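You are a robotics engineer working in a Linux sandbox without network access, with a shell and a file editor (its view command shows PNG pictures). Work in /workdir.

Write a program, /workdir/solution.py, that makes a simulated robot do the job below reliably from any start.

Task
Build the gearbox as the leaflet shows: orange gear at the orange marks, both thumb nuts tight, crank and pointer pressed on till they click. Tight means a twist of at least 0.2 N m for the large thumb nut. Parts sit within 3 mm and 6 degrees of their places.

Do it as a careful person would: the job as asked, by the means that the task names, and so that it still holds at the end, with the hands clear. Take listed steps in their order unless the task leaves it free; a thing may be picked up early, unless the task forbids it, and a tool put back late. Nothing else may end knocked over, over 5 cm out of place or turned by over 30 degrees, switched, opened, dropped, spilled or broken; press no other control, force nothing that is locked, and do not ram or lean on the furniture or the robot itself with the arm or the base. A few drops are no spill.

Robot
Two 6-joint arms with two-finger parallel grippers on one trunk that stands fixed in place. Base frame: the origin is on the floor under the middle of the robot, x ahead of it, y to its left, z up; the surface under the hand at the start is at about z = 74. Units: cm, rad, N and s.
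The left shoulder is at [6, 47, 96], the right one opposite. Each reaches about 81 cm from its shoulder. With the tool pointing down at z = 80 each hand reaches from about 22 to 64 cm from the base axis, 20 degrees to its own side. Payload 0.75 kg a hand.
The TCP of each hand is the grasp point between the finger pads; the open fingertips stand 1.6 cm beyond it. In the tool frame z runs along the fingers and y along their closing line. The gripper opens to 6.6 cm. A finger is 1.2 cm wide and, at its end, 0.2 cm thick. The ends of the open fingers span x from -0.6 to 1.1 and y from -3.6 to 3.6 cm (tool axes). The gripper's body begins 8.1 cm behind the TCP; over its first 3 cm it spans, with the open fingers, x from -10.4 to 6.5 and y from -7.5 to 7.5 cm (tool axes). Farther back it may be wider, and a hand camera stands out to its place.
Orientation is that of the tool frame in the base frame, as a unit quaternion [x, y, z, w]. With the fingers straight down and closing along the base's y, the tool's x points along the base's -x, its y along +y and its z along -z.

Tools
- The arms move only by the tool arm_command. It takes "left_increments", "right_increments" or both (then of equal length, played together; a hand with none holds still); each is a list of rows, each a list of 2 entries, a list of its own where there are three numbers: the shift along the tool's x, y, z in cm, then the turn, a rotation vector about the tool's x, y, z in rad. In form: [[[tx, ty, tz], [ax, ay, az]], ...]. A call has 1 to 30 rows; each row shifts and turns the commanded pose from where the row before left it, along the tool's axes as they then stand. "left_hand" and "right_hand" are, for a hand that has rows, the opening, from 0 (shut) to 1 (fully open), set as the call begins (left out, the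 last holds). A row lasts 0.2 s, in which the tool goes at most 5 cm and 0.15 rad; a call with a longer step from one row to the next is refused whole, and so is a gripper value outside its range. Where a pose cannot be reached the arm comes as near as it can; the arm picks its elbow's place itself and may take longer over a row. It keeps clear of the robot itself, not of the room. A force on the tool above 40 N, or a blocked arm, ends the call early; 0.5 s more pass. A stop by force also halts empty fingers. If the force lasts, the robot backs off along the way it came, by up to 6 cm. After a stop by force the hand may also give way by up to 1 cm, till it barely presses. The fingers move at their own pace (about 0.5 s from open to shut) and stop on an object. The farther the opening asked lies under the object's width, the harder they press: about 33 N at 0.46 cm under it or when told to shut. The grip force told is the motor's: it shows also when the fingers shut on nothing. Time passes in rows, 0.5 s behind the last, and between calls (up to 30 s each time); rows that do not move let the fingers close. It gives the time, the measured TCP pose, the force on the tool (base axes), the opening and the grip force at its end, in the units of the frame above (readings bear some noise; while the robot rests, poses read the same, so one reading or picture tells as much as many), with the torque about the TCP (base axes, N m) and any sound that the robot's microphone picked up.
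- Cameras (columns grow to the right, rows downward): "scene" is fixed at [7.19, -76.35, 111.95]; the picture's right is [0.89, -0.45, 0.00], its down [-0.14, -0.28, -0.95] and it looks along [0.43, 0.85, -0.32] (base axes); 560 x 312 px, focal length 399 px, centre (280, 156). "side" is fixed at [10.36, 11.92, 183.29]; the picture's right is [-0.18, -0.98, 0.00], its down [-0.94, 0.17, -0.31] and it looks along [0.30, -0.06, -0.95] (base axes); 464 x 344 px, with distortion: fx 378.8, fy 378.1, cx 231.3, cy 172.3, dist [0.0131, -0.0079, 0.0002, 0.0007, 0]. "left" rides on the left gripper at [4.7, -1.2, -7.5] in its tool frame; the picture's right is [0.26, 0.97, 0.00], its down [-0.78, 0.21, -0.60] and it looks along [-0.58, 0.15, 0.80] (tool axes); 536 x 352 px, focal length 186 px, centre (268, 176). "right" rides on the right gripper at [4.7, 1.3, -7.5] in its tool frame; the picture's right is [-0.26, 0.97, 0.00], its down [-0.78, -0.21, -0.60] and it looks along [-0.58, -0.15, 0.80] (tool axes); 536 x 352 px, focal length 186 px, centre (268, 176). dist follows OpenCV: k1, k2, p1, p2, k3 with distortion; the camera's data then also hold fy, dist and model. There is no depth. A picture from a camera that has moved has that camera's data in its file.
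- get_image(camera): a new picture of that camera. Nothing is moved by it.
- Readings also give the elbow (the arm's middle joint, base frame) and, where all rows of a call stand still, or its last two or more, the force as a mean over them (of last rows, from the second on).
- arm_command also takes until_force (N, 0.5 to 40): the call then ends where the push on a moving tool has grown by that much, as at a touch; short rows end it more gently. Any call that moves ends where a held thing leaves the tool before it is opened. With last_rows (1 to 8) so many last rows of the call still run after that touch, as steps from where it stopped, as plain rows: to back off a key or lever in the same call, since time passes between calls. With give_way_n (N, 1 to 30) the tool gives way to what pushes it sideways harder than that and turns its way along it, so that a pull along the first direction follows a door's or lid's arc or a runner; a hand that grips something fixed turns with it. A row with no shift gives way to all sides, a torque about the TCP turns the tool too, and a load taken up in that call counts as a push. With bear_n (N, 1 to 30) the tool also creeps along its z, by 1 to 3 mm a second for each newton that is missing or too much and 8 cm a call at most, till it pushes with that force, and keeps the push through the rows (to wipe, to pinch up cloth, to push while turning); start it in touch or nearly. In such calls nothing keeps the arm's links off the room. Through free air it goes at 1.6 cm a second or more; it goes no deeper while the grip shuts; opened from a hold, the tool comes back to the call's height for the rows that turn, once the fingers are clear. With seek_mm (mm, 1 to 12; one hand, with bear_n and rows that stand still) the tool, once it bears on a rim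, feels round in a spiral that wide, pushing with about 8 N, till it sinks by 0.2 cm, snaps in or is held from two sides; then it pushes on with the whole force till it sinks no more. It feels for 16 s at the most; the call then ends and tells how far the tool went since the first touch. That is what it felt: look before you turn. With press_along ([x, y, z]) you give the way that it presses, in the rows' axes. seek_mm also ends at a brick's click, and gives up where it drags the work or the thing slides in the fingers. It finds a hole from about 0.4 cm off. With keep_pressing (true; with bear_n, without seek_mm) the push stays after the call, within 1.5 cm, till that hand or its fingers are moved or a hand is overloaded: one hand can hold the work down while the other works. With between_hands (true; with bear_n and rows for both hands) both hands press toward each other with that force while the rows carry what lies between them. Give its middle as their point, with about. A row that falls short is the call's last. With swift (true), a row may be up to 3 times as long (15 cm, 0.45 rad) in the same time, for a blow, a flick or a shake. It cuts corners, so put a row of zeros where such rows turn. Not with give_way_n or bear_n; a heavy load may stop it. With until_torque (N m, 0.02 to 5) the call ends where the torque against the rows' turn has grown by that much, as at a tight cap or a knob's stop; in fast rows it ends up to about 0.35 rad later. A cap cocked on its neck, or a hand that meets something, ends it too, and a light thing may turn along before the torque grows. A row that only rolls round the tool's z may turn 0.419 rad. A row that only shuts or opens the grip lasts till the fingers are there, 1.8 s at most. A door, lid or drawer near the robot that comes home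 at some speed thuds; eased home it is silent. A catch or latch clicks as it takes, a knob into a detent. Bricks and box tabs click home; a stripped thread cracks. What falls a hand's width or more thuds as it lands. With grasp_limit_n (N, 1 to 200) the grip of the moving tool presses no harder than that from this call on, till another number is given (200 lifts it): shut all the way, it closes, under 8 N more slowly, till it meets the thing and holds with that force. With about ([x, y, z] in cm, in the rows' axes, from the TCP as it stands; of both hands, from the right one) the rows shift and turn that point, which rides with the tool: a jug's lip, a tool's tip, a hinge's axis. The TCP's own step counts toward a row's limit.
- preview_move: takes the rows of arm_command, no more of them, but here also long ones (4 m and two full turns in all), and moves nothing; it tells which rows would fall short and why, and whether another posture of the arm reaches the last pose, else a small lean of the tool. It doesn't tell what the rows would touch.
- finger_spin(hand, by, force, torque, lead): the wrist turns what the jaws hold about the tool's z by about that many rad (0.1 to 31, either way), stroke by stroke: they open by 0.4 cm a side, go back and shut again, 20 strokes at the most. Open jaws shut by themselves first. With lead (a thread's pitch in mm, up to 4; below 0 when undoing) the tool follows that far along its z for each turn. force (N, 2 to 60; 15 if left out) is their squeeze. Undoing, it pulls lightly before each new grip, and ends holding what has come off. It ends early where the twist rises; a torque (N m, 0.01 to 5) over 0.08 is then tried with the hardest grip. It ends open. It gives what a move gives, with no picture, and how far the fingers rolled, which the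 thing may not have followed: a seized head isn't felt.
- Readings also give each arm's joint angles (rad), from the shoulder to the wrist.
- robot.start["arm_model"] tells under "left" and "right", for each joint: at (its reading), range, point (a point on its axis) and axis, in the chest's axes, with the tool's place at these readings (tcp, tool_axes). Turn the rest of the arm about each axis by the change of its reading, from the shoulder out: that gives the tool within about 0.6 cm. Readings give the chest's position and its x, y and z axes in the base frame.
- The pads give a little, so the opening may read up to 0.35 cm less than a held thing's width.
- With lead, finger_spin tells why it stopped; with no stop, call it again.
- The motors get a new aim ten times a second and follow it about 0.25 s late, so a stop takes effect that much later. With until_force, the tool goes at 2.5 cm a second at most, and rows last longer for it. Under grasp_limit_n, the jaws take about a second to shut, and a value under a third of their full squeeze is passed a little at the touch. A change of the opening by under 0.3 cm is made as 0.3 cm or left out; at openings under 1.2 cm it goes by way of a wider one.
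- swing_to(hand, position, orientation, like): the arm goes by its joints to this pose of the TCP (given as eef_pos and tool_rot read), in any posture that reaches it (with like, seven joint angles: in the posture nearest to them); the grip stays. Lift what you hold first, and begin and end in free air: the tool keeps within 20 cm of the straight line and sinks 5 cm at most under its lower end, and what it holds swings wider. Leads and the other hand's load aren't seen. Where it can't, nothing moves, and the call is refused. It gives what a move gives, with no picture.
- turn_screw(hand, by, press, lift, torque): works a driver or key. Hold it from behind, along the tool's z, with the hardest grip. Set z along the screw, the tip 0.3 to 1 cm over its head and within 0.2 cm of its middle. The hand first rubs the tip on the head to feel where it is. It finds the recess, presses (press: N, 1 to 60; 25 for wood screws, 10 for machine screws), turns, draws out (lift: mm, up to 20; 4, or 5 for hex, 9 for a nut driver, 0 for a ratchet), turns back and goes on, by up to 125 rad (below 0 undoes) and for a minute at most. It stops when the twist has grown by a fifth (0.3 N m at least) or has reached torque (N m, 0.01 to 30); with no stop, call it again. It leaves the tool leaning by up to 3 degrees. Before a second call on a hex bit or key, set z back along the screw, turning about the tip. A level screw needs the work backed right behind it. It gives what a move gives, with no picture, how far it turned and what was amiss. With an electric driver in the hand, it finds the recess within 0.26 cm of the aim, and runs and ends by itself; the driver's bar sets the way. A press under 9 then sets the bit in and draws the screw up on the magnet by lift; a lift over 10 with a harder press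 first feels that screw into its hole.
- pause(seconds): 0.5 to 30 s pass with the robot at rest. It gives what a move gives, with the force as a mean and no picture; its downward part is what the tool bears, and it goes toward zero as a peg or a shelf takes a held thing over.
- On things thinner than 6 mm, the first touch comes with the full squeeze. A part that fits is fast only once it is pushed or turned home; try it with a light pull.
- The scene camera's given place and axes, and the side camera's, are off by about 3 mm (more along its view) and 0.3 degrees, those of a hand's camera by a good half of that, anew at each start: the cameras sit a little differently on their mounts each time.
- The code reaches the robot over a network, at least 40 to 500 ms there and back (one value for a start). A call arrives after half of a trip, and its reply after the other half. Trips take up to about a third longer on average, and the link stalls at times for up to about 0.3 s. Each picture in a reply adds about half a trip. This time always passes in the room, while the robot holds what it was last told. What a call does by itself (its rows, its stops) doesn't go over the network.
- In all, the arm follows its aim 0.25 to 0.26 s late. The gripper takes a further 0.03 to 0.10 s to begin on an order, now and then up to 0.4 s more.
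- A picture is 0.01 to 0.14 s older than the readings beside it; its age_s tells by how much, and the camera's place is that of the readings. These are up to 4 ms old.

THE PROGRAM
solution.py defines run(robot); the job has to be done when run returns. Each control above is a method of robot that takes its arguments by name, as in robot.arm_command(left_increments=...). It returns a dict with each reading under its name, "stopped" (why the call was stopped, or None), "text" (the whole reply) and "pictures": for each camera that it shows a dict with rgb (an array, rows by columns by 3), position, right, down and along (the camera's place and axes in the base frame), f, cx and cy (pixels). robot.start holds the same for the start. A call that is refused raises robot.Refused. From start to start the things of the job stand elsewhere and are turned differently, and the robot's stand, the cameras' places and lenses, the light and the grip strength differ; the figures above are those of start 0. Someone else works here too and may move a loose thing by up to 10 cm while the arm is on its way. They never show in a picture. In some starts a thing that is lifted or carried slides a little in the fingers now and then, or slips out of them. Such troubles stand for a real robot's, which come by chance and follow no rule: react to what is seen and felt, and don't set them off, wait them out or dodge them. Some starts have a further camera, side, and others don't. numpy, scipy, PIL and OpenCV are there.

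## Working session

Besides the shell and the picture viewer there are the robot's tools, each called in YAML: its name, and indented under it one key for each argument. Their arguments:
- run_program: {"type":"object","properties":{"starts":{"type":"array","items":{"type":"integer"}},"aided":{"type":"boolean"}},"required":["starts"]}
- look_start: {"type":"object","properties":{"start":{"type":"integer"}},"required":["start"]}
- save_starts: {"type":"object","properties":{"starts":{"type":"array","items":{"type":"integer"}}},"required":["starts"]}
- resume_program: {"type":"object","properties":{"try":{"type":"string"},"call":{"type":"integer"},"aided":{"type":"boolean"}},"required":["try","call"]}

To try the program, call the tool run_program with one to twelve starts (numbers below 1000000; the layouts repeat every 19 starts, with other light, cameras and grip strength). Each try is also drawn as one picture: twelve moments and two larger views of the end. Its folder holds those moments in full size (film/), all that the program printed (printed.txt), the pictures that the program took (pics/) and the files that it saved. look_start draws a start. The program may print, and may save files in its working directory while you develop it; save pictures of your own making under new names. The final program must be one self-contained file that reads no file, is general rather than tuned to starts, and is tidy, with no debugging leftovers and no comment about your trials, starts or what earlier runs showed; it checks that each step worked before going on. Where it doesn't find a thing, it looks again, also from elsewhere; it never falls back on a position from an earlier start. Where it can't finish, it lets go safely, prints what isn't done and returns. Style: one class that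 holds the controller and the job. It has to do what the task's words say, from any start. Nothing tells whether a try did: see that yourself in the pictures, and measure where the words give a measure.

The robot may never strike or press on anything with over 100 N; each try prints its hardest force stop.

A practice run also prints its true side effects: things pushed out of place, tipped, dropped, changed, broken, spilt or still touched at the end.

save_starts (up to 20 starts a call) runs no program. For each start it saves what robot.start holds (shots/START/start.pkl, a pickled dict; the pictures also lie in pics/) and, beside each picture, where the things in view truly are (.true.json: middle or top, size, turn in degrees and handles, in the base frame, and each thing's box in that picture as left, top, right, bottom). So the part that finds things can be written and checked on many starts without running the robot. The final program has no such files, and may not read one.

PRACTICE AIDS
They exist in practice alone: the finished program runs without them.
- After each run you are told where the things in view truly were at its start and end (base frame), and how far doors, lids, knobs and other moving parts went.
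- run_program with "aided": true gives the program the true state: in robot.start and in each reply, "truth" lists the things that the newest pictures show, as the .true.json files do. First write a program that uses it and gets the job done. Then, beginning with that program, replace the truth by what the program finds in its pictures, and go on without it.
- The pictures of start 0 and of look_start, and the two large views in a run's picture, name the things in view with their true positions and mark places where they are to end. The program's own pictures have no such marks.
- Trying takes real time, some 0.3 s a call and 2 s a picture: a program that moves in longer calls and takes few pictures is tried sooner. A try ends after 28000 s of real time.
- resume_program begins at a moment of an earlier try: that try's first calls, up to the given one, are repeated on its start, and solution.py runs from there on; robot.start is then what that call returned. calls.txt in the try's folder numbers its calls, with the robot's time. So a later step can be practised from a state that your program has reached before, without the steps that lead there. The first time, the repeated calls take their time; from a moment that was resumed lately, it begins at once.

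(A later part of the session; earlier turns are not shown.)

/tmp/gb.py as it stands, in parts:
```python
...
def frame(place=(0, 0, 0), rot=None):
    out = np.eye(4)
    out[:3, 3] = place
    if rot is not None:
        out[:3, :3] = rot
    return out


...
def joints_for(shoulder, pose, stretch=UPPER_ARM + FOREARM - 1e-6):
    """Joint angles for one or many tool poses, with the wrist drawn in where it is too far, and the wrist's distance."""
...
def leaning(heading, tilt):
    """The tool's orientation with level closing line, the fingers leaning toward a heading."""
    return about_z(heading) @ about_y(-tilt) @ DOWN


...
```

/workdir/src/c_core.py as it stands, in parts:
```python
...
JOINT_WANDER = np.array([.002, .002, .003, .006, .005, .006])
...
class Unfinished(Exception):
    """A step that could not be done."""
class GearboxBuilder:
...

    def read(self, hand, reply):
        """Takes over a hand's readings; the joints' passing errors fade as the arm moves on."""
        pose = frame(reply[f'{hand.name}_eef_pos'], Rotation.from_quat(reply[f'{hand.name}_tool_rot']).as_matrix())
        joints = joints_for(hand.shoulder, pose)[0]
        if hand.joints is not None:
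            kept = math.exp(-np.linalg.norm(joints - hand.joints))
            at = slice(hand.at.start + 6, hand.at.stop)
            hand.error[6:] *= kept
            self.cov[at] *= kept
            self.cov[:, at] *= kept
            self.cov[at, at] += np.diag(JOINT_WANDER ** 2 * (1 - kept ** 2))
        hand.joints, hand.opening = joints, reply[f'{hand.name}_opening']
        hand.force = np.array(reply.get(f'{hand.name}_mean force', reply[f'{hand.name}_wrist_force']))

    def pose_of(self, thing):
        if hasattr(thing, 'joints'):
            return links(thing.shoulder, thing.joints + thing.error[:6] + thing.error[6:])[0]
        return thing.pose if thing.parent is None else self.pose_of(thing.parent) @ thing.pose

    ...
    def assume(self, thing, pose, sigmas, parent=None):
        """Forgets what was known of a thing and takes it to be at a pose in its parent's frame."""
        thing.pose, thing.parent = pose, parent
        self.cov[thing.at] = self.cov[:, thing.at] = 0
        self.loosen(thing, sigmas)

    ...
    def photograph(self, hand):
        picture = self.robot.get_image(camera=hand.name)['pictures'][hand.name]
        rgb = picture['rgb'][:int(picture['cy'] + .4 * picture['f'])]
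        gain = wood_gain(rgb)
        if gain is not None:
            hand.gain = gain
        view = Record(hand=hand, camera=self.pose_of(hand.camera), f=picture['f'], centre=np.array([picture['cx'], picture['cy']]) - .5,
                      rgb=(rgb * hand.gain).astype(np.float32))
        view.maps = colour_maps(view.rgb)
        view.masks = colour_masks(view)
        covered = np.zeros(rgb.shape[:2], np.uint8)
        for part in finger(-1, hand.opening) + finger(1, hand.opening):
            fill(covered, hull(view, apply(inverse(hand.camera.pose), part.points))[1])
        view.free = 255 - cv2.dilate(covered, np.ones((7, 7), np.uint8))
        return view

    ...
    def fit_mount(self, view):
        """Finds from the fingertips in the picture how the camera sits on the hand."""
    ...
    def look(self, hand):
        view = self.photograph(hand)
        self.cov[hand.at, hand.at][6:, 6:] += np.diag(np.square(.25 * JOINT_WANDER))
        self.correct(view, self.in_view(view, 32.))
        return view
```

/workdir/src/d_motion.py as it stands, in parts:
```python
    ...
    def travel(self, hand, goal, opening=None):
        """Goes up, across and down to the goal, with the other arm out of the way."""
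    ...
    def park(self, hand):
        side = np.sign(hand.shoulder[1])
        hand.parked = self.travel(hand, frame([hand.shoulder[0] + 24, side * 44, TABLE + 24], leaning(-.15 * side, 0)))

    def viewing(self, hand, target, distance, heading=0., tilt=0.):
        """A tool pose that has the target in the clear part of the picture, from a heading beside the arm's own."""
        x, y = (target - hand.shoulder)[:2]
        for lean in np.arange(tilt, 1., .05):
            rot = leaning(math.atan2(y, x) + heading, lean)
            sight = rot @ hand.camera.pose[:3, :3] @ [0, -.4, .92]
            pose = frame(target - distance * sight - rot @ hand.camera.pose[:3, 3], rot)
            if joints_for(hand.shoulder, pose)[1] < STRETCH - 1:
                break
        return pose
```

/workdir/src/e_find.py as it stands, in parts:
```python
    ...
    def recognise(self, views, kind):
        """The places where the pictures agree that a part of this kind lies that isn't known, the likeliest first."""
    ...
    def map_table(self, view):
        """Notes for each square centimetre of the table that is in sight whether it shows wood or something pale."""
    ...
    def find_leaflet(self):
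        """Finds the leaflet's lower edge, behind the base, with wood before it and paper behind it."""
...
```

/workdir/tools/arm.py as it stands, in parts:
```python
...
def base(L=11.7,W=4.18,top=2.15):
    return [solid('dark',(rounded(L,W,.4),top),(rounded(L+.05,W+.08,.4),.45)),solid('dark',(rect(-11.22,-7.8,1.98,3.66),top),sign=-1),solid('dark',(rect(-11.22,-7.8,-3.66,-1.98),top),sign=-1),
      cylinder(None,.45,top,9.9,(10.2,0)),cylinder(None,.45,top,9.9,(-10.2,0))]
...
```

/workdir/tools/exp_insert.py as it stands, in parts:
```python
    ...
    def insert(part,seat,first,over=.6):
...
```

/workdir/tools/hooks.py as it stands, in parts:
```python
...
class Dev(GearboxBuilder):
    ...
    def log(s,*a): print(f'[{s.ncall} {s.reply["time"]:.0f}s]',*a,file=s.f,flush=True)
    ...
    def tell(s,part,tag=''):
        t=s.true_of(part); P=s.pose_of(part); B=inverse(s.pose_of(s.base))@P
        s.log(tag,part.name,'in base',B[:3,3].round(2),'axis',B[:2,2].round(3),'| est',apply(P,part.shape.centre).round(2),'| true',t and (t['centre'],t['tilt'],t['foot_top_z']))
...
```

View /workdir/view/f20.png

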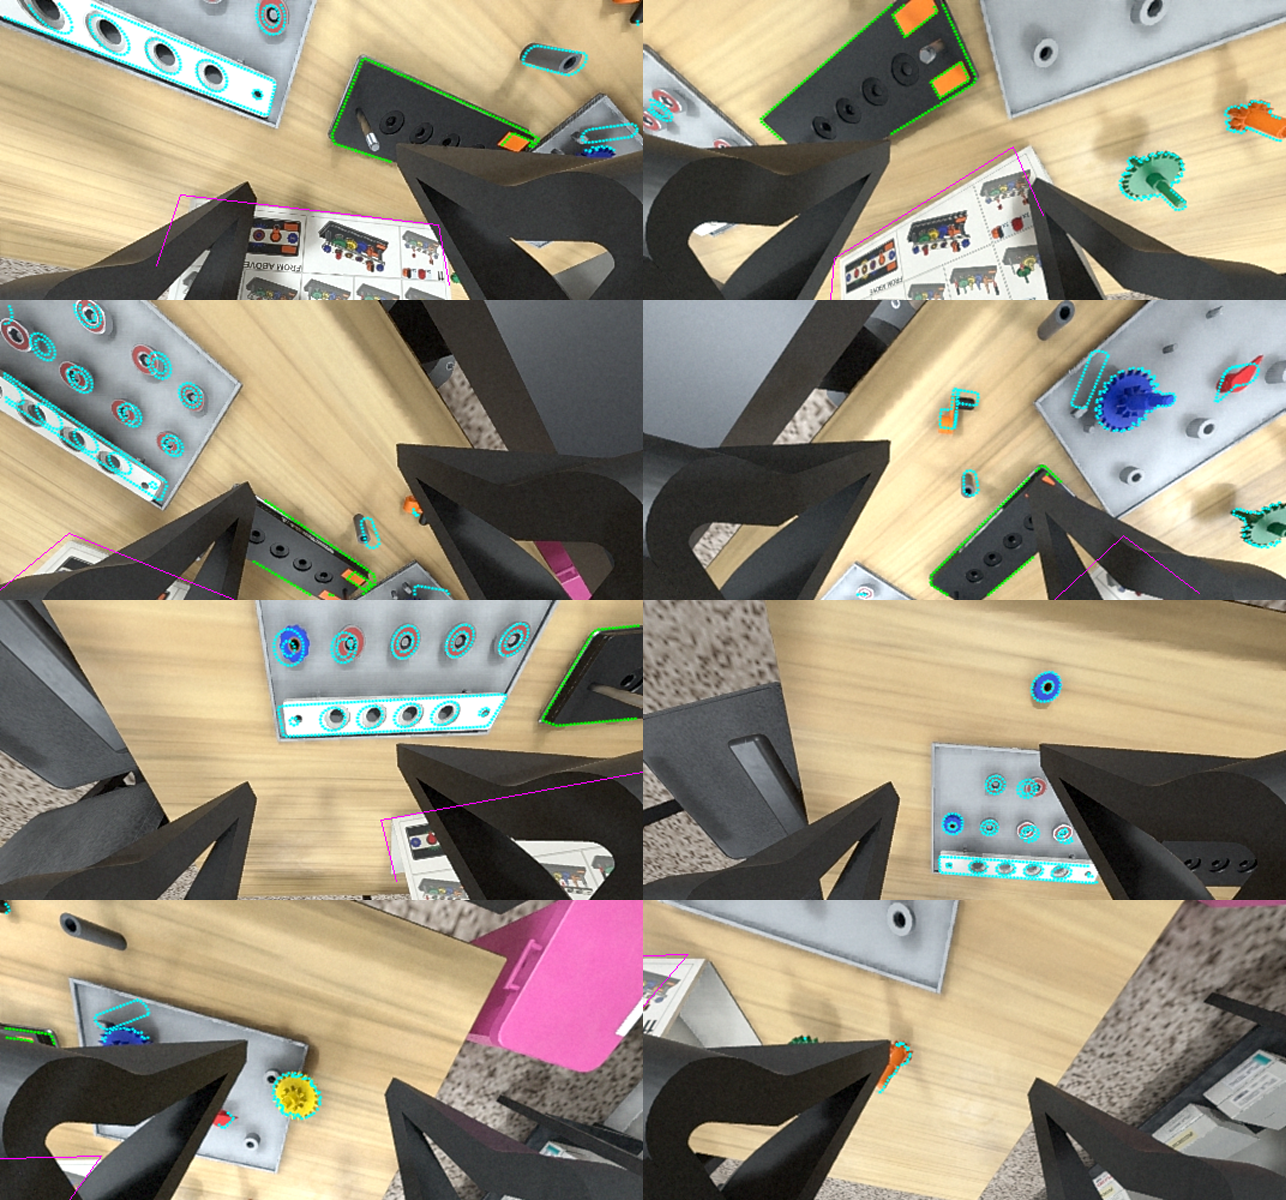

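```bash
cd /workdir && python - <<'EOF'
import re
p='src/d_motion.py'; s=open(p).read()
old=s[s.index('    def viewing('):]
new='''    def viewing(self, hand, target, distance, heading=0., tilt=0.):
        """A tool pose that has the target in the clear part of the picture, from a heading beside the arm's own."""
        x, y = (target - hand.shoulder)[:2]
        poses, leans = [], np.arange(-.45, .95, .05)
        for lean in leans:
            rot = leaning(math.atan2(y, x) + heading, lean)
            sight = rot @ hand.camera.pose[:3, :3] @ [0, -.4, .92]
            poses.append(frame(target - distance * sight - rot @ hand.camera.pose[:3, 3], rot))
        q, reach = joints_for(hand.shoulder, np.array(poses))
        awkward = np.maximum(np.abs(reach - 44) - 13, 0) + 20 * np.maximum(q[:, 4] - 2, 0)
        return poses[np.argmin(awkward + np.abs(leans - tilt))]
'''
s=s.replace(old,new); open(p,'w').write(s)

p='src/c_core.py'; s=open(p).read()
old=s[s.index('    def read(self, hand, reply):'):s.index('    def pose_of(')]
new='''    def read(self, hand, reply):
        pose = frame(reply[f'{hand.name}_eef_pos'], Rotation.from_quat(reply[f'{hand.name}_tool_rot']).as_matrix())
        self.set_joints(hand, joints_for(hand.shoulder, pose)[0])
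        hand.opening = reply[f'{hand.name}_opening']
        hand.force = np.array(reply.get(f'{hand.name}_mean force', reply[f'{hand.name}_wrist_force']))

    def set_joints(self, hand, joints):
        """The joints' passing errors fade as the arm moves on."""
        if hand.joints is not None:
            kept = math.exp(-np.linalg.norm(joints - hand.joints))
            at = slice(hand.at.start + 6, hand.at.stop)
            hand.error[6:] *= kept
            self.cov[at] *= kept
            self.cov[:, at] *= kept
            self.cov[at, at] += np.diag(JOINT_WANDER ** 2 * (1 - kept ** 2))
        hand.joints = joints

'''
s=s.replace(old,new)
s=s.replace('''        view = Record(hand=hand, camera=self.pose_of(hand.camera), f=picture['f'], centre=np.array([picture['cx'], picture['cy']]) - .5,
                      rgb=(rgb * hand.gain).astype(np.float32))''','''        view = Record(hand=hand, joints=hand.joints, camera=self.pose_of(hand.camera), rgb=(rgb * hand.gain).astype(np.float32),
                      f=picture['f'], centre=np.array([picture['cx'], picture['cy']]) - .5)''')
open(p,'w').write(s)
EOF
cat >> src/e_find.py <<'EOF'

    def view_of(self, hand, target, distance, heading=0., tilt=0.):
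        self.travel(hand, self.viewing(hand, target, distance, heading, tilt))
        view = self.look(hand)
        self.map_table(view)
        return view

    def find_base(self, hand):
        """Finds the base in this hand's pictures, however far it or the arm is from where it was thought to be."""
        side = np.sign(hand.shoulder[1])
        spots = [] if self.base.pose is None else [self.base.pose[:2, 3]]
        for x, y in spots + [(47, 0), (52, 12), (40, 12), (40, -12), (52, -12), (30, 0)]:
            self.travel(hand, self.viewing(hand, np.array([x, y, TABLE]), 31., .6 * side))
            view = self.photograph(hand)
            for found in self.recognise([view], self.base.shape)[:1]:
                if self.base.pose is None:
                    self.assume(self.base, found.pose, [4, 4, .01, .001, .001, .3])
                self.sight(view, self.base, found.pose)
                if (self.base.support or 0) > .6:
                    return
        raise Unfinished('the base was not found')
EOF
cat > solution.py <<'EOF'
import sys; sys.path.insert(0,'/workdir/tools')
from hooks import *
def run(robot):
    b=Dev(robot); L,R=b.hands; shots=[]
    ph=b.photograph
    def rec(hand):
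        v=ph(hand); shots.append(dict(hand=hand.name,tag=b.tag,pic=b.raw,reply={k:v for k,v in b.reply.items() if k not in('pictures','truth','text')},truth=b.truth)); return v
    b.photograph=rec; b.tag='mount'
    for h in b.hands: b.park(h); b.fit_mount(b.photograph(h))
    for h in (R,L):
        side=np.sign(h.shoulder[1]); b.tag='find'
        b.find_base(h); b.tag='cal'; c=b.base.pose[:3,3].copy()
        b.view_of(h,c+[14,0,0],31.,.6*side,.35); b.log('leaflet',b.find_leaflet())
        for d,hd,t in ((22,.9,.1),(22,0,0),(24,.5,.65)): b.view_of(h,c,d,hd*side,t); b.tell(b.base)
        b.tag='survey'
        for x,y,hd in ((30,8,.4),(46,22,0),(62,24,0),(62,42,0),(56,58,.3),(45,42,0),(36,58,.2),(28,36,.3)):
            b.view_of(h,np.array([x,y*side-(0 if side>0 else -8),TABLE]),31.,hd*side)
        b.park(h)
    st={k:v for k,v in robot.start.items()}
    pickle.dump(dict(start=st,shots=shots),open('survey.pkl','wb'))
    print('real',time.time()-b.t0)
EOF
python -c "
import sys; sys.path.insert(0,'tools'); import hooks"
```

```text
(no output)
```

run_program:
  starts: [29,30,31,32,33,34,35,36,37,38]
  aided: true

```text
start 29: the program ran to its end; ended at 125 s after 60 calls; force stops 0; side effects: none; picture: runs/014_start29/film.png
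truly, at the start (base frame, cm): gearbox base middle [44.8, 14.1, 79.0], turned -83.0 degrees; orange gear shaft middle [60.9, 50.9, 78.6], turned 21.0 degrees; blue gear shaft middle [69.3, 46.1, 77.8], turned -61.0 degrees; yellow gear shaft middle [34.6, 46.7, 77.8], turned -68.0 degrees; green gear shaft middle [32.2, 56.6, 78.6], turned 143.0 degrees; red-sealed bearing middle [48.8, -3.4, 75.3], turned -87.0 degrees; red-sealed bearing middle [49.0, -8.3, 75.3], turned -87.0 degrees; red-sealed bearing middle [49.2, -13.3, 75.3], turned -87.0 degrees; red-sealed bearing middle [49.5, -18.3, 75.3], turned -87.0 degrees; red-sealed bearing middle [42.6, -3.6, 75.3], turned -87.0 degrees; red-sealed bearing middle [42.8, -8.6, 75.3], turned -87.0 degrees; red-sealed bearing middle [43.1, -13.6, 75.3], turned -87.0 degrees; red-sealed bearing middle [43.3, -18.6, 75.3], turned -87.0 degrees; bearing bridge middle [55.5, -13.0, 75.8], turned -87.0 degrees; pillar sleeve middle [33.5, 19.3, 76.5], turned -11.0 degrees; pillar sleeve middle [54.0, 15.2, 76.5], turned 14.0 degrees
truly, at the end (base frame, cm): gearbox base middle [44.8, 14.1, 79.0], turned -83.0 degrees; orange gear shaft middle [60.9, 50.9, 78.6], turned 21.0 degrees; blue gear shaft middle [69.3, 46.1, 77.8], turned -61.0 degrees; yellow gear shaft middle [34.6, 46.7, 77.8], turned -68.0 degrees; green gear shaft middle [32.2, 56.6, 78.6], turned 143.0 degrees; red-sealed bearing middle [48.8, -3.4, 75.3], turned -87.0 degrees; red-sealed bearing middle [49.0, -8.3, 75.3], turned -87.0 degrees; red-sealed bearing middle [49.2, -13.3, 75.3], turned -87.0 degrees; red-sealed bearing middle [49.5, -18.3, 75.3], turned -87.0 degrees; red-sealed bearing middle [42.6, -3.6, 75.3], turned -87.0 degrees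; red-sealed bearing middle [42.8, -8.6, 75.3], turned -87.0 degrees; red-sealed bearing middle [43.1, -13.6, 75.3], turned -87.0 degrees; red-sealed bearing middle [43.3, -18.6, 75.3], turned -87.0 degrees; bearing bridge middle [55.5, -13.0, 75.8], turned -87.0 degrees; pillar sleeve middle [33.5, 19.3, 76.5], turned -11.0 degrees; pillar sleeve middle [54.0, 15.2, 76.5], turned 14.0 degrees
real 114.06865692138672

start 30: the program ran to its end; ended at 122 s after 60 calls; force stops 0; side effects: none; picture: runs/014_start30/film.png
truly, at the start (base frame, cm): gearbox base middle [53.9, 9.4, 79.0], turned -105.0 degrees; orange gear shaft middle [55.9, 55.4, 78.6], turned 139.0 degrees; blue gear shaft middle [58.4, 31.7, 78.2], turned 176.0 degrees; yellow gear shaft middle [44.2, 58.9, 77.8], turned 17.0 degrees; green gear shaft middle [39.1, 29.0, 78.6], turned 130.0 degrees; red-sealed bearing middle [54.0, -8.5, 75.3], turned -90.0 degrees; red-sealed bearing middle [54.0, -13.5, 75.3], turned -90.0 degrees; red-sealed bearing middle [54.0, -18.5, 75.3], turned -90.0 degrees; red-sealed bearing middle [54.0, -23.5, 75.3], turned -90.0 degrees; red-sealed bearing middle [47.8, -8.5, 75.3], turned -90.0 degrees; red-sealed bearing middle [47.8, -13.5, 75.3], turned -90.0 degrees; red-sealed bearing middle [47.8, -18.5, 75.3], turned -90.0 degrees; red-sealed bearing middle [47.8, -23.5, 75.3], turned -90.0 degrees; bearing bridge middle [60.3, -18.5, 75.8], turned -90.0 degrees; pillar sleeve middle [40.1, 20.5, 76.5], turned 83.0 degrees; pillar sleeve middle [41.5, 7.4, 76.5], turned -7.0 degrees
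truly, at the end (base frame, cm): gearbox base middle [53.9, 9.4, 79.0], turned -105.0 degrees; orange gear shaft middle [55.9, 55.4, 78.6], turned 139.0 degrees; blue gear shaft middle [58.4, 31.7, 78.2], turned 176.0 degrees; yellow gear shaft middle [44.2, 58.9, 77.8], turned 17.0 degrees; green gear shaft middle [39.1, 29.0, 78.6], turned 130.0 degrees; red-sealed bearing middle [54.0, -8.5, 75.3], turned -90.0 degrees; red-sealed bearing middle [54.0, -13.5, 75.3], turned -90.0 degrees; red-sealed bearing middle [54.0, -18.5, 75.3], turned -90.0 degrees; red-sealed bearing middle [54.0, -23.5, 75.3], turned -90.0 degrees; red-sealed bearing middle [47.8, -8.5, 75.3], turned -90.0 degrees; red-sealed bearing middle [47.8, -13.5, 75.3], turned -90.0 degrees; red-sealed bearing middle [47.8, -18.5, 75.3], turned -90.0 degrees; red-sealed bearing middle [47.8, -23.5, 75.3], turned -90.0 degrees; bearing bridge middle [60.3, -18.5, 75.8], turned -90.0 degrees; pillar sleeve middle [40.1, 20.5, 76.5], turned 83.0 degrees; pillar sleeve middle [41.5, 7.4, 76.5], turned -7.0 degrees
real 109.48917603492737

start 31: the program ran to its end; ended at 134 s after 60 calls; force stops 0; side effects: none; picture: runs/014_start31/film.png
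truly, at the start (base frame, cm): gearbox base middle [52.0, 5.0, 79.0], turned -90.0 degrees; orange gear shaft middle [68.6, 33.4, 78.6], turned 12.0 degrees; blue gear shaft middle [62.3, 14.6, 77.8], turned 53.0 degrees; yellow gear shaft middle [54.9, 27.2, 78.2], turned 92.0 degrees; green gear shaft middle [36.5, 25.6, 78.6], turned -31.0 degrees; red-sealed bearing middle [55.3, -13.8, 75.3], turned -93.0 degrees; red-sealed bearing middle [55.1, -18.8, 75.3], turned -93.0 degrees; red-sealed bearing middle [54.8, -23.8, 75.3], turned -93.0 degrees; red-sealed bearing middle [54.5, -28.8, 75.3], turned -93.0 degrees; red-sealed bearing middle [49.2, -13.5, 75.3], turned -93.0 degrees; red-sealed bearing middle [48.9, -18.5, 75.3], turned -93.0 degrees; red-sealed bearing middle [48.6, -23.5, 75.3], turned -93.0 degrees; red-sealed bearing middle [48.3, -28.5, 75.3], turned -93.0 degrees; bearing bridge middle [61.1, -24.2, 75.8], turned -93.0 degrees; pillar sleeve middle [36.0, 10.3, 76.5], turned -104.0 degrees; pillar sleeve middle [50.9, 53.1, 76.5], turned -132.0 degrees
truly, at the end (base frame, cm): gearbox base middle [52.0, 5.0, 79.0], turned -90.0 degrees; orange gear shaft middle [68.6, 33.4, 78.6], turned 12.0 degrees; blue gear shaft middle [62.3, 14.6, 77.8], turned 53.0 degrees; yellow gear shaft middle [54.9, 27.2, 78.2], turned 92.0 degrees; green gear shaft middle [36.5, 25.6, 78.6], turned -31.0 degrees; red-sealed bearing middle [55.3, -13.8, 75.3], turned -93.0 degrees; red-sealed bearing middle [55.1, -18.8, 75.3], turned -93.0 degrees; red-sealed bearing middle [54.8, -23.8, 75.3], turned -93.0 degrees; red-sealed bearing middle [54.5, -28.8, 75.3], turned -93.0 degrees; red-sealed bearing middle [49.2, -13.5, 75.3], turned -93.0 degrees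; red-sealed bearing middle [48.9, -18.5, 75.3], turned -93.0 degrees; red-sealed bearing middle [48.6, -23.5, 75.3], turned -93.0 degrees; red-sealed bearing middle [48.3, -28.5, 75.3], turned -93.0 degrees; bearing bridge middle [61.1, -24.2, 75.8], turned -93.0 degrees; pillar sleeve middle [36.0, 10.3, 76.5], turned -104.0 degrees; pillar sleeve middle [50.9, 53.1, 76.5], turned -132.0 degrees
real 117.92849922180176

start 32: the program ran to its end; ended at 110 s after 60 calls; force stops 0; side effects: none; picture: runs/014_start32/film.png
truly, at the start (base frame, cm): gearbox base middle [43.8, -5.6, 79.0], turned -83.0 degrees; orange gear shaft middle [49.9, 27.5, 79.0], turned 162.0 degrees; blue gear shaft middle [27.9, 31.0, 77.8], turned 91.0 degrees; yellow gear shaft middle [48.7, 42.0, 77.8], turned 123.0 degrees; green gear shaft middle [32.2, 42.4, 78.6], turned 154.0 degrees; red-sealed bearing middle [46.4, -24.5, 75.3], turned -100.0 degrees; red-sealed bearing middle [45.5, -29.5, 75.3], turned -100.0 degrees; red-sealed bearing middle [44.6, -34.4, 75.3], turned -100.0 degrees; red-sealed bearing middle [43.7, -39.3, 75.3], turned -100.0 degrees; red-sealed bearing middle [40.3, -23.4, 75.3], turned -100.0 degrees; red-sealed bearing middle [39.4, -28.4, 75.3], turned -100.0 degrees; red-sealed bearing middle [38.5, -33.3, 75.3], turned -100.0 degrees; red-sealed bearing middle [37.6, -38.2, 75.3], turned -100.0 degrees; bearing bridge middle [50.8, -35.5, 75.8], turned -100.0 degrees; pillar sleeve middle [22.3, 22.2, 76.5], turned 88.0 degrees; pillar sleeve middle [30.1, 20.1, 76.5], turned -60.0 degrees
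truly, at the end (base frame, cm): gearbox base middle [43.8, -5.6, 79.0], turned -83.0 degrees; orange gear shaft middle [49.9, 27.5, 79.0], turned 162.0 degrees; blue gear shaft middle [27.9, 31.0, 77.8], turned 91.0 degrees; yellow gear shaft middle [48.7, 42.0, 77.8], turned 123.0 degrees; green gear shaft middle [32.2, 42.4, 78.6], turned 154.0 degrees; red-sealed bearing middle [46.4, -24.5, 75.3], turned -100.0 degrees; red-sealed bearing middle [45.5, -29.5, 75.3], turned -100.0 degrees; red-sealed bearing middle [44.6, -34.4, 75.3], turned -100.0 degrees; red-sealed bearing middle [43.7, -39.3, 75.3], turned -100.0 degrees; red-sealed bearing middle [40.3, -23.4, 75.3], turned -100.0 degrees; red-sealed bearing middle [39.4, -28.4, 75.3], turned -100.0 degrees; red-sealed bearing middle [38.5, -33.3, 75.3], turned -100.0 degrees; red-sealed bearing middle [37.6, -38.2, 75.3], turned -100.0 degrees; bearing bridge middle [50.8, -35.5, 75.8], turned -100.0 degrees; pillar sleeve middle [22.3, 22.2, 76.5], turned 88.0 degrees; pillar sleeve middle [30.1, 20.1, 76.5], turned -60.0 degrees
real 105.86831092834473

start 33: the program ran to its end; ended at 111 s after 60 calls; force stops 0; side effects: none; picture: runs/014_start33/film.png
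truly, at the start (base frame, cm): gearbox base middle [44.6, 3.6, 79.0], turned -87.0 degrees; orange gear shaft middle [41.7, 23.2, 79.0], turned 36.0 degrees; blue gear shaft middle [52.5, 32.5, 78.2], turned 34.0 degrees; yellow gear shaft middle [28.6, 35.2, 77.8], turned -146.0 degrees; green gear shaft middle [44.9, 51.3, 78.6], turned -15.0 degrees; red-sealed bearing middle [45.4, -14.2, 75.3], turned -90.0 degrees; red-sealed bearing middle [45.4, -19.2, 75.3], turned -90.0 degrees; red-sealed bearing middle [45.4, -24.2, 75.3], turned -90.0 degrees; red-sealed bearing middle [45.4, -29.2, 75.3], turned -90.0 degrees; red-sealed bearing middle [39.2, -14.2, 75.3], turned -90.0 degrees; red-sealed bearing middle [39.2, -19.2, 75.3], turned -90.0 degrees; red-sealed bearing middle [39.2, -24.2, 75.3], turned -90.0 degrees; red-sealed bearing middle [39.2, -29.2, 75.3], turned -90.0 degrees; bearing bridge middle [51.7, -24.2, 75.8], turned -90.0 degrees; pillar sleeve middle [28.9, 2.5, 76.5], turned -16.0 degrees; pillar sleeve middle [57.0, 39.7, 76.5], turned 91.0 degrees
truly, at the end (base frame, cm): gearbox base middle [44.6, 3.6, 79.0], turned -87.0 degrees; orange gear shaft middle [41.7, 23.2, 79.0], turned 36.0 degrees; blue gear shaft middle [52.5, 32.5, 78.2], turned 34.0 degrees; yellow gear shaft middle [28.6, 35.2, 77.8], turned -146.0 degrees; green gear shaft middle [44.9, 51.3, 78.6], turned -15.0 degrees; red-sealed bearing middle [45.4, -14.2, 75.3], turned -90.0 degrees; red-sealed bearing middle [45.4, -19.2, 75.3], turned -90.0 degrees; red-sealed bearing middle [45.4, -24.2, 75.3], turned -90.0 degrees; red-sealed bearing middle [45.4, -29.2, 75.3], turned -90.0 degrees; red-sealed bearing middle [39.2, -14.2, 75.3], turned -90.0 degrees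; red-sealed bearing middle [39.2, -19.2, 75.3], turned -90.0 degrees; red-sealed bearing middle [39.2, -24.2, 75.3], turned -90.0 degrees; red-sealed bearing middle [39.2, -29.2, 75.3], turned -90.0 degrees; bearing bridge middle [51.7, -24.2, 75.8], turned -90.0 degrees; pillar sleeve middle [28.9, 2.5, 76.5], turned -16.0 degrees; pillar sleeve middle [57.0, 39.7, 76.5], turned 91.0 degrees
real 102.1548683643341

start 34: the program ran to its end; ended at 122 s after 60 calls; force stops 0; side effects: none; picture: runs/014_start34/film.png
truly, at the start (base frame, cm): gearbox base middle [49.0, 3.7, 79.0], turned -95.0 degrees; orange gear shaft middle [68.1, 45.7, 78.6], turned 47.0 degrees; blue gear shaft middle [33.5, 0.4, 77.8], turned -43.0 degrees; yellow gear shaft middle [58.0, 53.4, 77.8], turned -59.0 degrees; green gear shaft middle [63.9, 33.7, 78.6], turned -120.0 degrees; red-sealed bearing middle [49.0, -13.5, 75.3], turned -90.0 degrees; red-sealed bearing middle [49.0, -18.5, 75.3], turned -90.0 degrees; red-sealed bearing middle [49.0, -23.5, 75.3], turned -90.0 degrees; red-sealed bearing middle [49.0, -28.5, 75.3], turned -90.0 degrees; red-sealed bearing middle [42.8, -13.5, 75.3], turned -90.0 degrees; red-sealed bearing middle [42.8, -18.5, 75.3], turned -90.0 degrees; red-sealed bearing middle [42.8, -23.5, 75.3], turned -90.0 degrees; red-sealed bearing middle [42.8, -28.5, 75.3], turned -90.0 degrees; bearing bridge middle [55.3, -23.5, 75.8], turned -90.0 degrees; pillar sleeve middle [34.7, 9.0, 76.5], turned 105.0 degrees; pillar sleeve middle [40.1, 43.0, 76.9], turned -161.0 degrees
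truly, at the end (base frame, cm): gearbox base middle [49.0, 3.7, 79.0], turned -95.0 degrees; orange gear shaft middle [68.1, 45.7, 78.6], turned 47.0 degrees; blue gear shaft middle [33.5, 0.4, 77.8], turned -43.0 degrees; yellow gear shaft middle [58.0, 53.4, 77.8], turned -59.0 degrees; green gear shaft middle [63.9, 33.7, 78.6], turned -120.0 degrees; red-sealed bearing middle [49.0, -13.5, 75.3], turned -90.0 degrees; red-sealed bearing middle [49.0, -18.5, 75.3], turned -90.0 degrees; red-sealed bearing middle [49.0, -23.5, 75.3], turned -90.0 degrees; red-sealed bearing middle [49.0, -28.5, 75.3], turned -90.0 degrees; red-sealed bearing middle [42.8, -13.5, 75.3], turned -90.0 degrees; red-sealed bearing middle [42.8, -18.5, 75.3], turned -90.0 degrees; red-sealed bearing middle [42.8, -23.5, 75.3], turned -90.0 degrees; red-sealed bearing middle [42.8, -28.5, 75.3], turned -90.0 degrees; bearing bridge middle [55.3, -23.5, 75.8], turned -90.0 degrees; pillar sleeve middle [34.7, 9.0, 76.5], turned 105.0 degrees; pillar sleeve middle [40.1, 43.0, 76.9], turned -161.0 degrees
real 110.68956184387207

start 35: the program ran to its end; ended at 112 s after 60 calls; force stops 0; side effects: none; picture: runs/014_start35/film.png
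truly, at the start (base frame, cm): gearbox base middle [47.2, 10.9, 79.0], turned -88.0 degrees; orange gear shaft middle [39.5, 54.7, 78.6], turned 49.0 degrees; blue gear shaft middle [32.0, 7.6, 77.8], turned 114.0 degrees; yellow gear shaft middle [67.3, 44.7, 77.8], turned -50.0 degrees; green gear shaft middle [57.5, 36.8, 79.0], turned -112.0 degrees; red-sealed bearing middle [49.9, -8.9, 75.3], turned -87.0 degrees; red-sealed bearing middle [50.1, -13.9, 75.3], turned -87.0 degrees; red-sealed bearing middle [50.4, -18.9, 75.3], turned -87.0 degrees; red-sealed bearing middle [50.7, -23.9, 75.3], turned -87.0 degrees; red-sealed bearing middle [43.7, -9.3, 75.3], turned -87.0 degrees; red-sealed bearing middle [44.0, -14.3, 75.3], turned -87.0 degrees; red-sealed bearing middle [44.2, -19.3, 75.3], turned -87.0 degrees; red-sealed bearing middle [44.5, -24.3, 75.3], turned -87.0 degrees; bearing bridge middle [56.7, -18.6, 75.8], turned -87.0 degrees; pillar sleeve middle [35.6, 39.3, 76.5], turned -48.0 degrees; pillar sleeve middle [50.8, 31.0, 76.9], turned 124.0 degrees
truly, at the end (base frame, cm): gearbox base middle [47.2, 10.9, 79.0], turned -88.0 degrees; orange gear shaft middle [39.5, 54.7, 78.6], turned 49.0 degrees; blue gear shaft middle [32.0, 7.6, 77.8], turned 114.0 degrees; yellow gear shaft middle [67.3, 44.7, 77.8], turned -50.0 degrees; green gear shaft middle [57.5, 36.8, 79.0], turned -112.0 degrees; red-sealed bearing middle [49.9, -8.9, 75.3], turned -87.0 degrees; red-sealed bearing middle [50.1, -13.9, 75.3], turned -87.0 degrees; red-sealed bearing middle [50.4, -18.9, 75.3], turned -87.0 degrees; red-sealed bearing middle [50.7, -23.9, 75.3], turned -87.0 degrees; red-sealed bearing middle [43.7, -9.3, 75.3], turned -87.0 degrees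; red-sealed bearing middle [44.0, -14.3, 75.3], turned -87.0 degrees; red-sealed bearing middle [44.2, -19.3, 75.3], turned -87.0 degrees; red-sealed bearing middle [44.5, -24.3, 75.3], turned -87.0 degrees; bearing bridge middle [56.7, -18.6, 75.8], turned -87.0 degrees; pillar sleeve middle [35.6, 39.3, 76.5], turned -48.0 degrees; pillar sleeve middle [50.8, 31.0, 76.9], turned 124.0 degrees
real 104.50400114059448

start 36: the program ran to its end; ended at 119 s after 60 calls; force stops 0; side effects: none; picture: runs/014_start36/film.png
truly, at the start (base frame, cm): gearbox base middle [49.0, 4.5, 79.0], turned -98.0 degrees; orange gear shaft middle [35.1, 12.7, 78.6], turned 132.0 degrees; blue gear shaft middle [52.1, 39.9, 78.2], turned 77.0 degrees; yellow gear shaft middle [47.3, 56.0, 77.8], turned 152.0 degrees; green gear shaft middle [31.2, 3.5, 78.6], turned -69.0 degrees; red-sealed bearing middle [49.2, -13.0, 75.3], turned -91.0 degrees; red-sealed bearing middle [49.1, -18.0, 75.3], turned -91.0 degrees; red-sealed bearing middle [49.1, -23.0, 75.3], turned -91.0 degrees; red-sealed bearing middle [49.0, -28.0, 75.3], turned -91.0 degrees; red-sealed bearing middle [43.0, -13.0, 75.3], turned -91.0 degrees; red-sealed bearing middle [42.9, -18.0, 75.3], turned -91.0 degrees; red-sealed bearing middle [42.9, -23.0, 75.3], turned -91.0 degrees; red-sealed bearing middle [42.8, -28.0, 75.3], turned -91.0 degrees; bearing bridge middle [55.4, -23.1, 75.8], turned -91.0 degrees; pillar sleeve middle [45.5, 43.0, 76.9], turned 69.0 degrees; pillar sleeve middle [40.2, 43.0, 76.9], turned -31.0 degrees
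truly, at the end (base frame, cm): gearbox base middle [49.0, 4.5, 79.0], turned -98.0 degrees; orange gear shaft middle [35.1, 12.7, 78.6], turned 132.0 degrees; blue gear shaft middle [52.1, 39.9, 78.2], turned 77.0 degrees; yellow gear shaft middle [47.3, 56.0, 77.8], turned 152.0 degrees; green gear shaft middle [31.2, 3.5, 78.6], turned -69.0 degrees; red-sealed bearing middle [49.2, -13.0, 75.3], turned -91.0 degrees; red-sealed bearing middle [49.1, -18.0, 75.3], turned -91.0 degrees; red-sealed bearing middle [49.1, -23.0, 75.3], turned -91.0 degrees; red-sealed bearing middle [49.0, -28.0, 75.3], turned -91.0 degrees; red-sealed bearing middle [43.0, -13.0, 75.3], turned -91.0 degrees; red-sealed bearing middle [42.9, -18.0, 75.3], turned -91.0 degrees; red-sealed bearing middle [42.9, -23.0, 75.3], turned -91.0 degrees; red-sealed bearing middle [42.8, -28.0, 75.3], turned -91.0 degrees; bearing bridge middle [55.4, -23.1, 75.8], turned -91.0 degrees; pillar sleeve middle [45.5, 43.0, 76.9], turned 69.0 degrees; pillar sleeve middle [40.2, 43.0, 76.9], turned -31.0 degrees
real 110.84683394432068

start 37: the program ran to its end; ended at 120 s after 60 calls; force stops 0; side effects: none; picture: runs/014_start37/film.png
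truly, at the start (base frame, cm): gearbox base middle [49.0, 1.0, 79.0], turned -91.0 degrees; orange gear shaft middle [57.0, 20.4, 79.0], turned -75.0 degrees; blue gear shaft middle [29.9, 46.7, 77.8], turned -11.0 degrees; yellow gear shaft middle [64.7, 34.6, 77.8], turned 177.0 degrees; green gear shaft middle [32.7, 28.5, 78.6], turned -13.0 degrees; red-sealed bearing middle [49.8, -18.2, 75.3], turned -94.0 degrees; red-sealed bearing middle [49.5, -23.2, 75.3], turned -94.0 degrees; red-sealed bearing middle [49.2, -28.2, 75.3], turned -94.0 degrees; red-sealed bearing middle [48.9, -33.2, 75.3], turned -94.0 degrees; red-sealed bearing middle [43.6, -17.8, 75.3], turned -94.0 degrees; red-sealed bearing middle [43.3, -22.8, 75.3], turned -94.0 degrees; red-sealed bearing middle [43.0, -27.8, 75.3], turned -94.0 degrees; red-sealed bearing middle [42.7, -32.8, 75.3], turned -94.0 degrees; bearing bridge middle [55.5, -28.6, 75.8], turned -94.0 degrees; pillar sleeve middle [60.1, 49.2, 76.5], turned 179.0 degrees; pillar sleeve middle [53.0, 22.0, 76.9], turned -155.0 degrees
truly, at the end (base frame, cm): gearbox base middle [49.0, 1.0, 79.0], turned -91.0 degrees; orange gear shaft middle [57.0, 20.4, 79.0], turned -75.0 degrees; blue gear shaft middle [29.9, 46.7, 77.8], turned -11.0 degrees; yellow gear shaft middle [64.7, 34.6, 77.8], turned 177.0 degrees; green gear shaft middle [32.7, 28.5, 78.6], turned -13.0 degrees; red-sealed bearing middle [49.8, -18.2, 75.3], turned -94.0 degrees; red-sealed bearing middle [49.5, -23.2, 75.3], turned -94.0 degrees; red-sealed bearing middle [49.2, -28.2, 75.3], turned -94.0 degrees; red-sealed bearing middle [48.9, -33.2, 75.3], turned -94.0 degrees; red-sealed bearing middle [43.6, -17.8, 75.3], turned -94.0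 degrees; red-sealed bearing middle [43.3, -22.8, 75.3], turned -94.0 degrees; red-sealed bearing middle [43.0, -27.8, 75.3], turned -94.0 degrees; red-sealed bearing middle [42.7, -32.8, 75.3], turned -94.0 degrees; bearing bridge middle [55.5, -28.6, 75.8], turned -94.0 degrees; pillar sleeve middle [60.1, 49.2, 76.5], turned 179.0 degrees; pillar sleeve middle [53.0, 22.0, 76.9], turned -155.0 degrees
real 110.67437934875488

start 38: the program ran to its end; ended at 120 s after 60 calls; force stops 0; side effects: none; picture: runs/014_start38/film.png
truly, at the start (base frame, cm): gearbox base middle [43.4, 4.4, 79.0], turned -82.0 degrees; orange gear shaft middle [53.8, 17.0, 78.6], turned -172.0 degrees; blue gear shaft middle [28.2, 33.2, 77.8], turned 149.0 degrees; yellow gear shaft middle [67.5, 39.3, 77.8], turned -1.0 degrees; green gear shaft middle [47.7, 30.5, 77.4], turned -33.0 degrees; red-sealed bearing middle [45.3, -13.8, 75.3], turned -94.0 degrees; red-sealed bearing middle [44.9, -18.7, 75.3], turned -94.0 degrees; red-sealed bearing middle [44.6, -23.7, 75.3], turned -94.0 degrees; red-sealed bearing middle [44.3, -28.7, 75.3], turned -94.0 degrees; red-sealed bearing middle [39.1, -13.3, 75.3], turned -94.0 degrees; red-sealed bearing middle [38.8, -18.3, 75.3], turned -94.0 degrees; red-sealed bearing middle [38.4, -23.3, 75.3], turned -94.0 degrees; red-sealed bearing middle [38.1, -28.3, 75.3], turned -94.0 degrees; bearing bridge middle [50.9, -24.2, 75.8], turned -94.0 degrees; pillar sleeve middle [24.8, 46.7, 76.5], turned 6.0 degrees; pillar sleeve middle [48.1, 36.1, 76.9], turned 104.0 degrees
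truly, at the end (base frame, cm): gearbox base middle [43.4, 4.4, 79.0], turned -82.0 degrees; orange gear shaft middle [53.8, 17.0, 78.6], turned -172.0 degrees; blue gear shaft middle [28.2, 33.2, 77.8], turned 149.0 degrees; yellow gear shaft middle [67.5, 39.3, 77.8], turned -1.0 degrees; green gear shaft middle [47.7, 30.5, 77.4], turned -33.0 degrees; red-sealed bearing middle [45.3, -13.8, 75.3], turned -94.0 degrees; red-sealed bearing middle [44.9, -18.7, 75.3], turned -94.0 degrees; red-sealed bearing middle [44.6, -23.7, 75.3], turned -94.0 degrees; red-sealed bearing middle [44.3, -28.7, 75.3], turned -94.0 degrees; red-sealed bearing middle [39.1, -13.3, 75.3], turned -94.0 degrees; red-sealed bearing middle [38.8, -18.3, 75.3], turned -94.0 degrees; red-sealed bearing middle [38.4, -23.3, 75.3], turned -94.0 degrees; red-sealed bearing middle [38.1, -28.3, 75.3], turned -94.0 degrees; bearing bridge middle [50.9, -24.2, 75.8], turned -94.0 degrees; pillar sleeve middle [24.8, 46.7, 76.5], turned 6.0 degrees; pillar sleeve middle [48.1, 36.1, 76.9], turned 104.0 degrees
real 107.2484142780304
```

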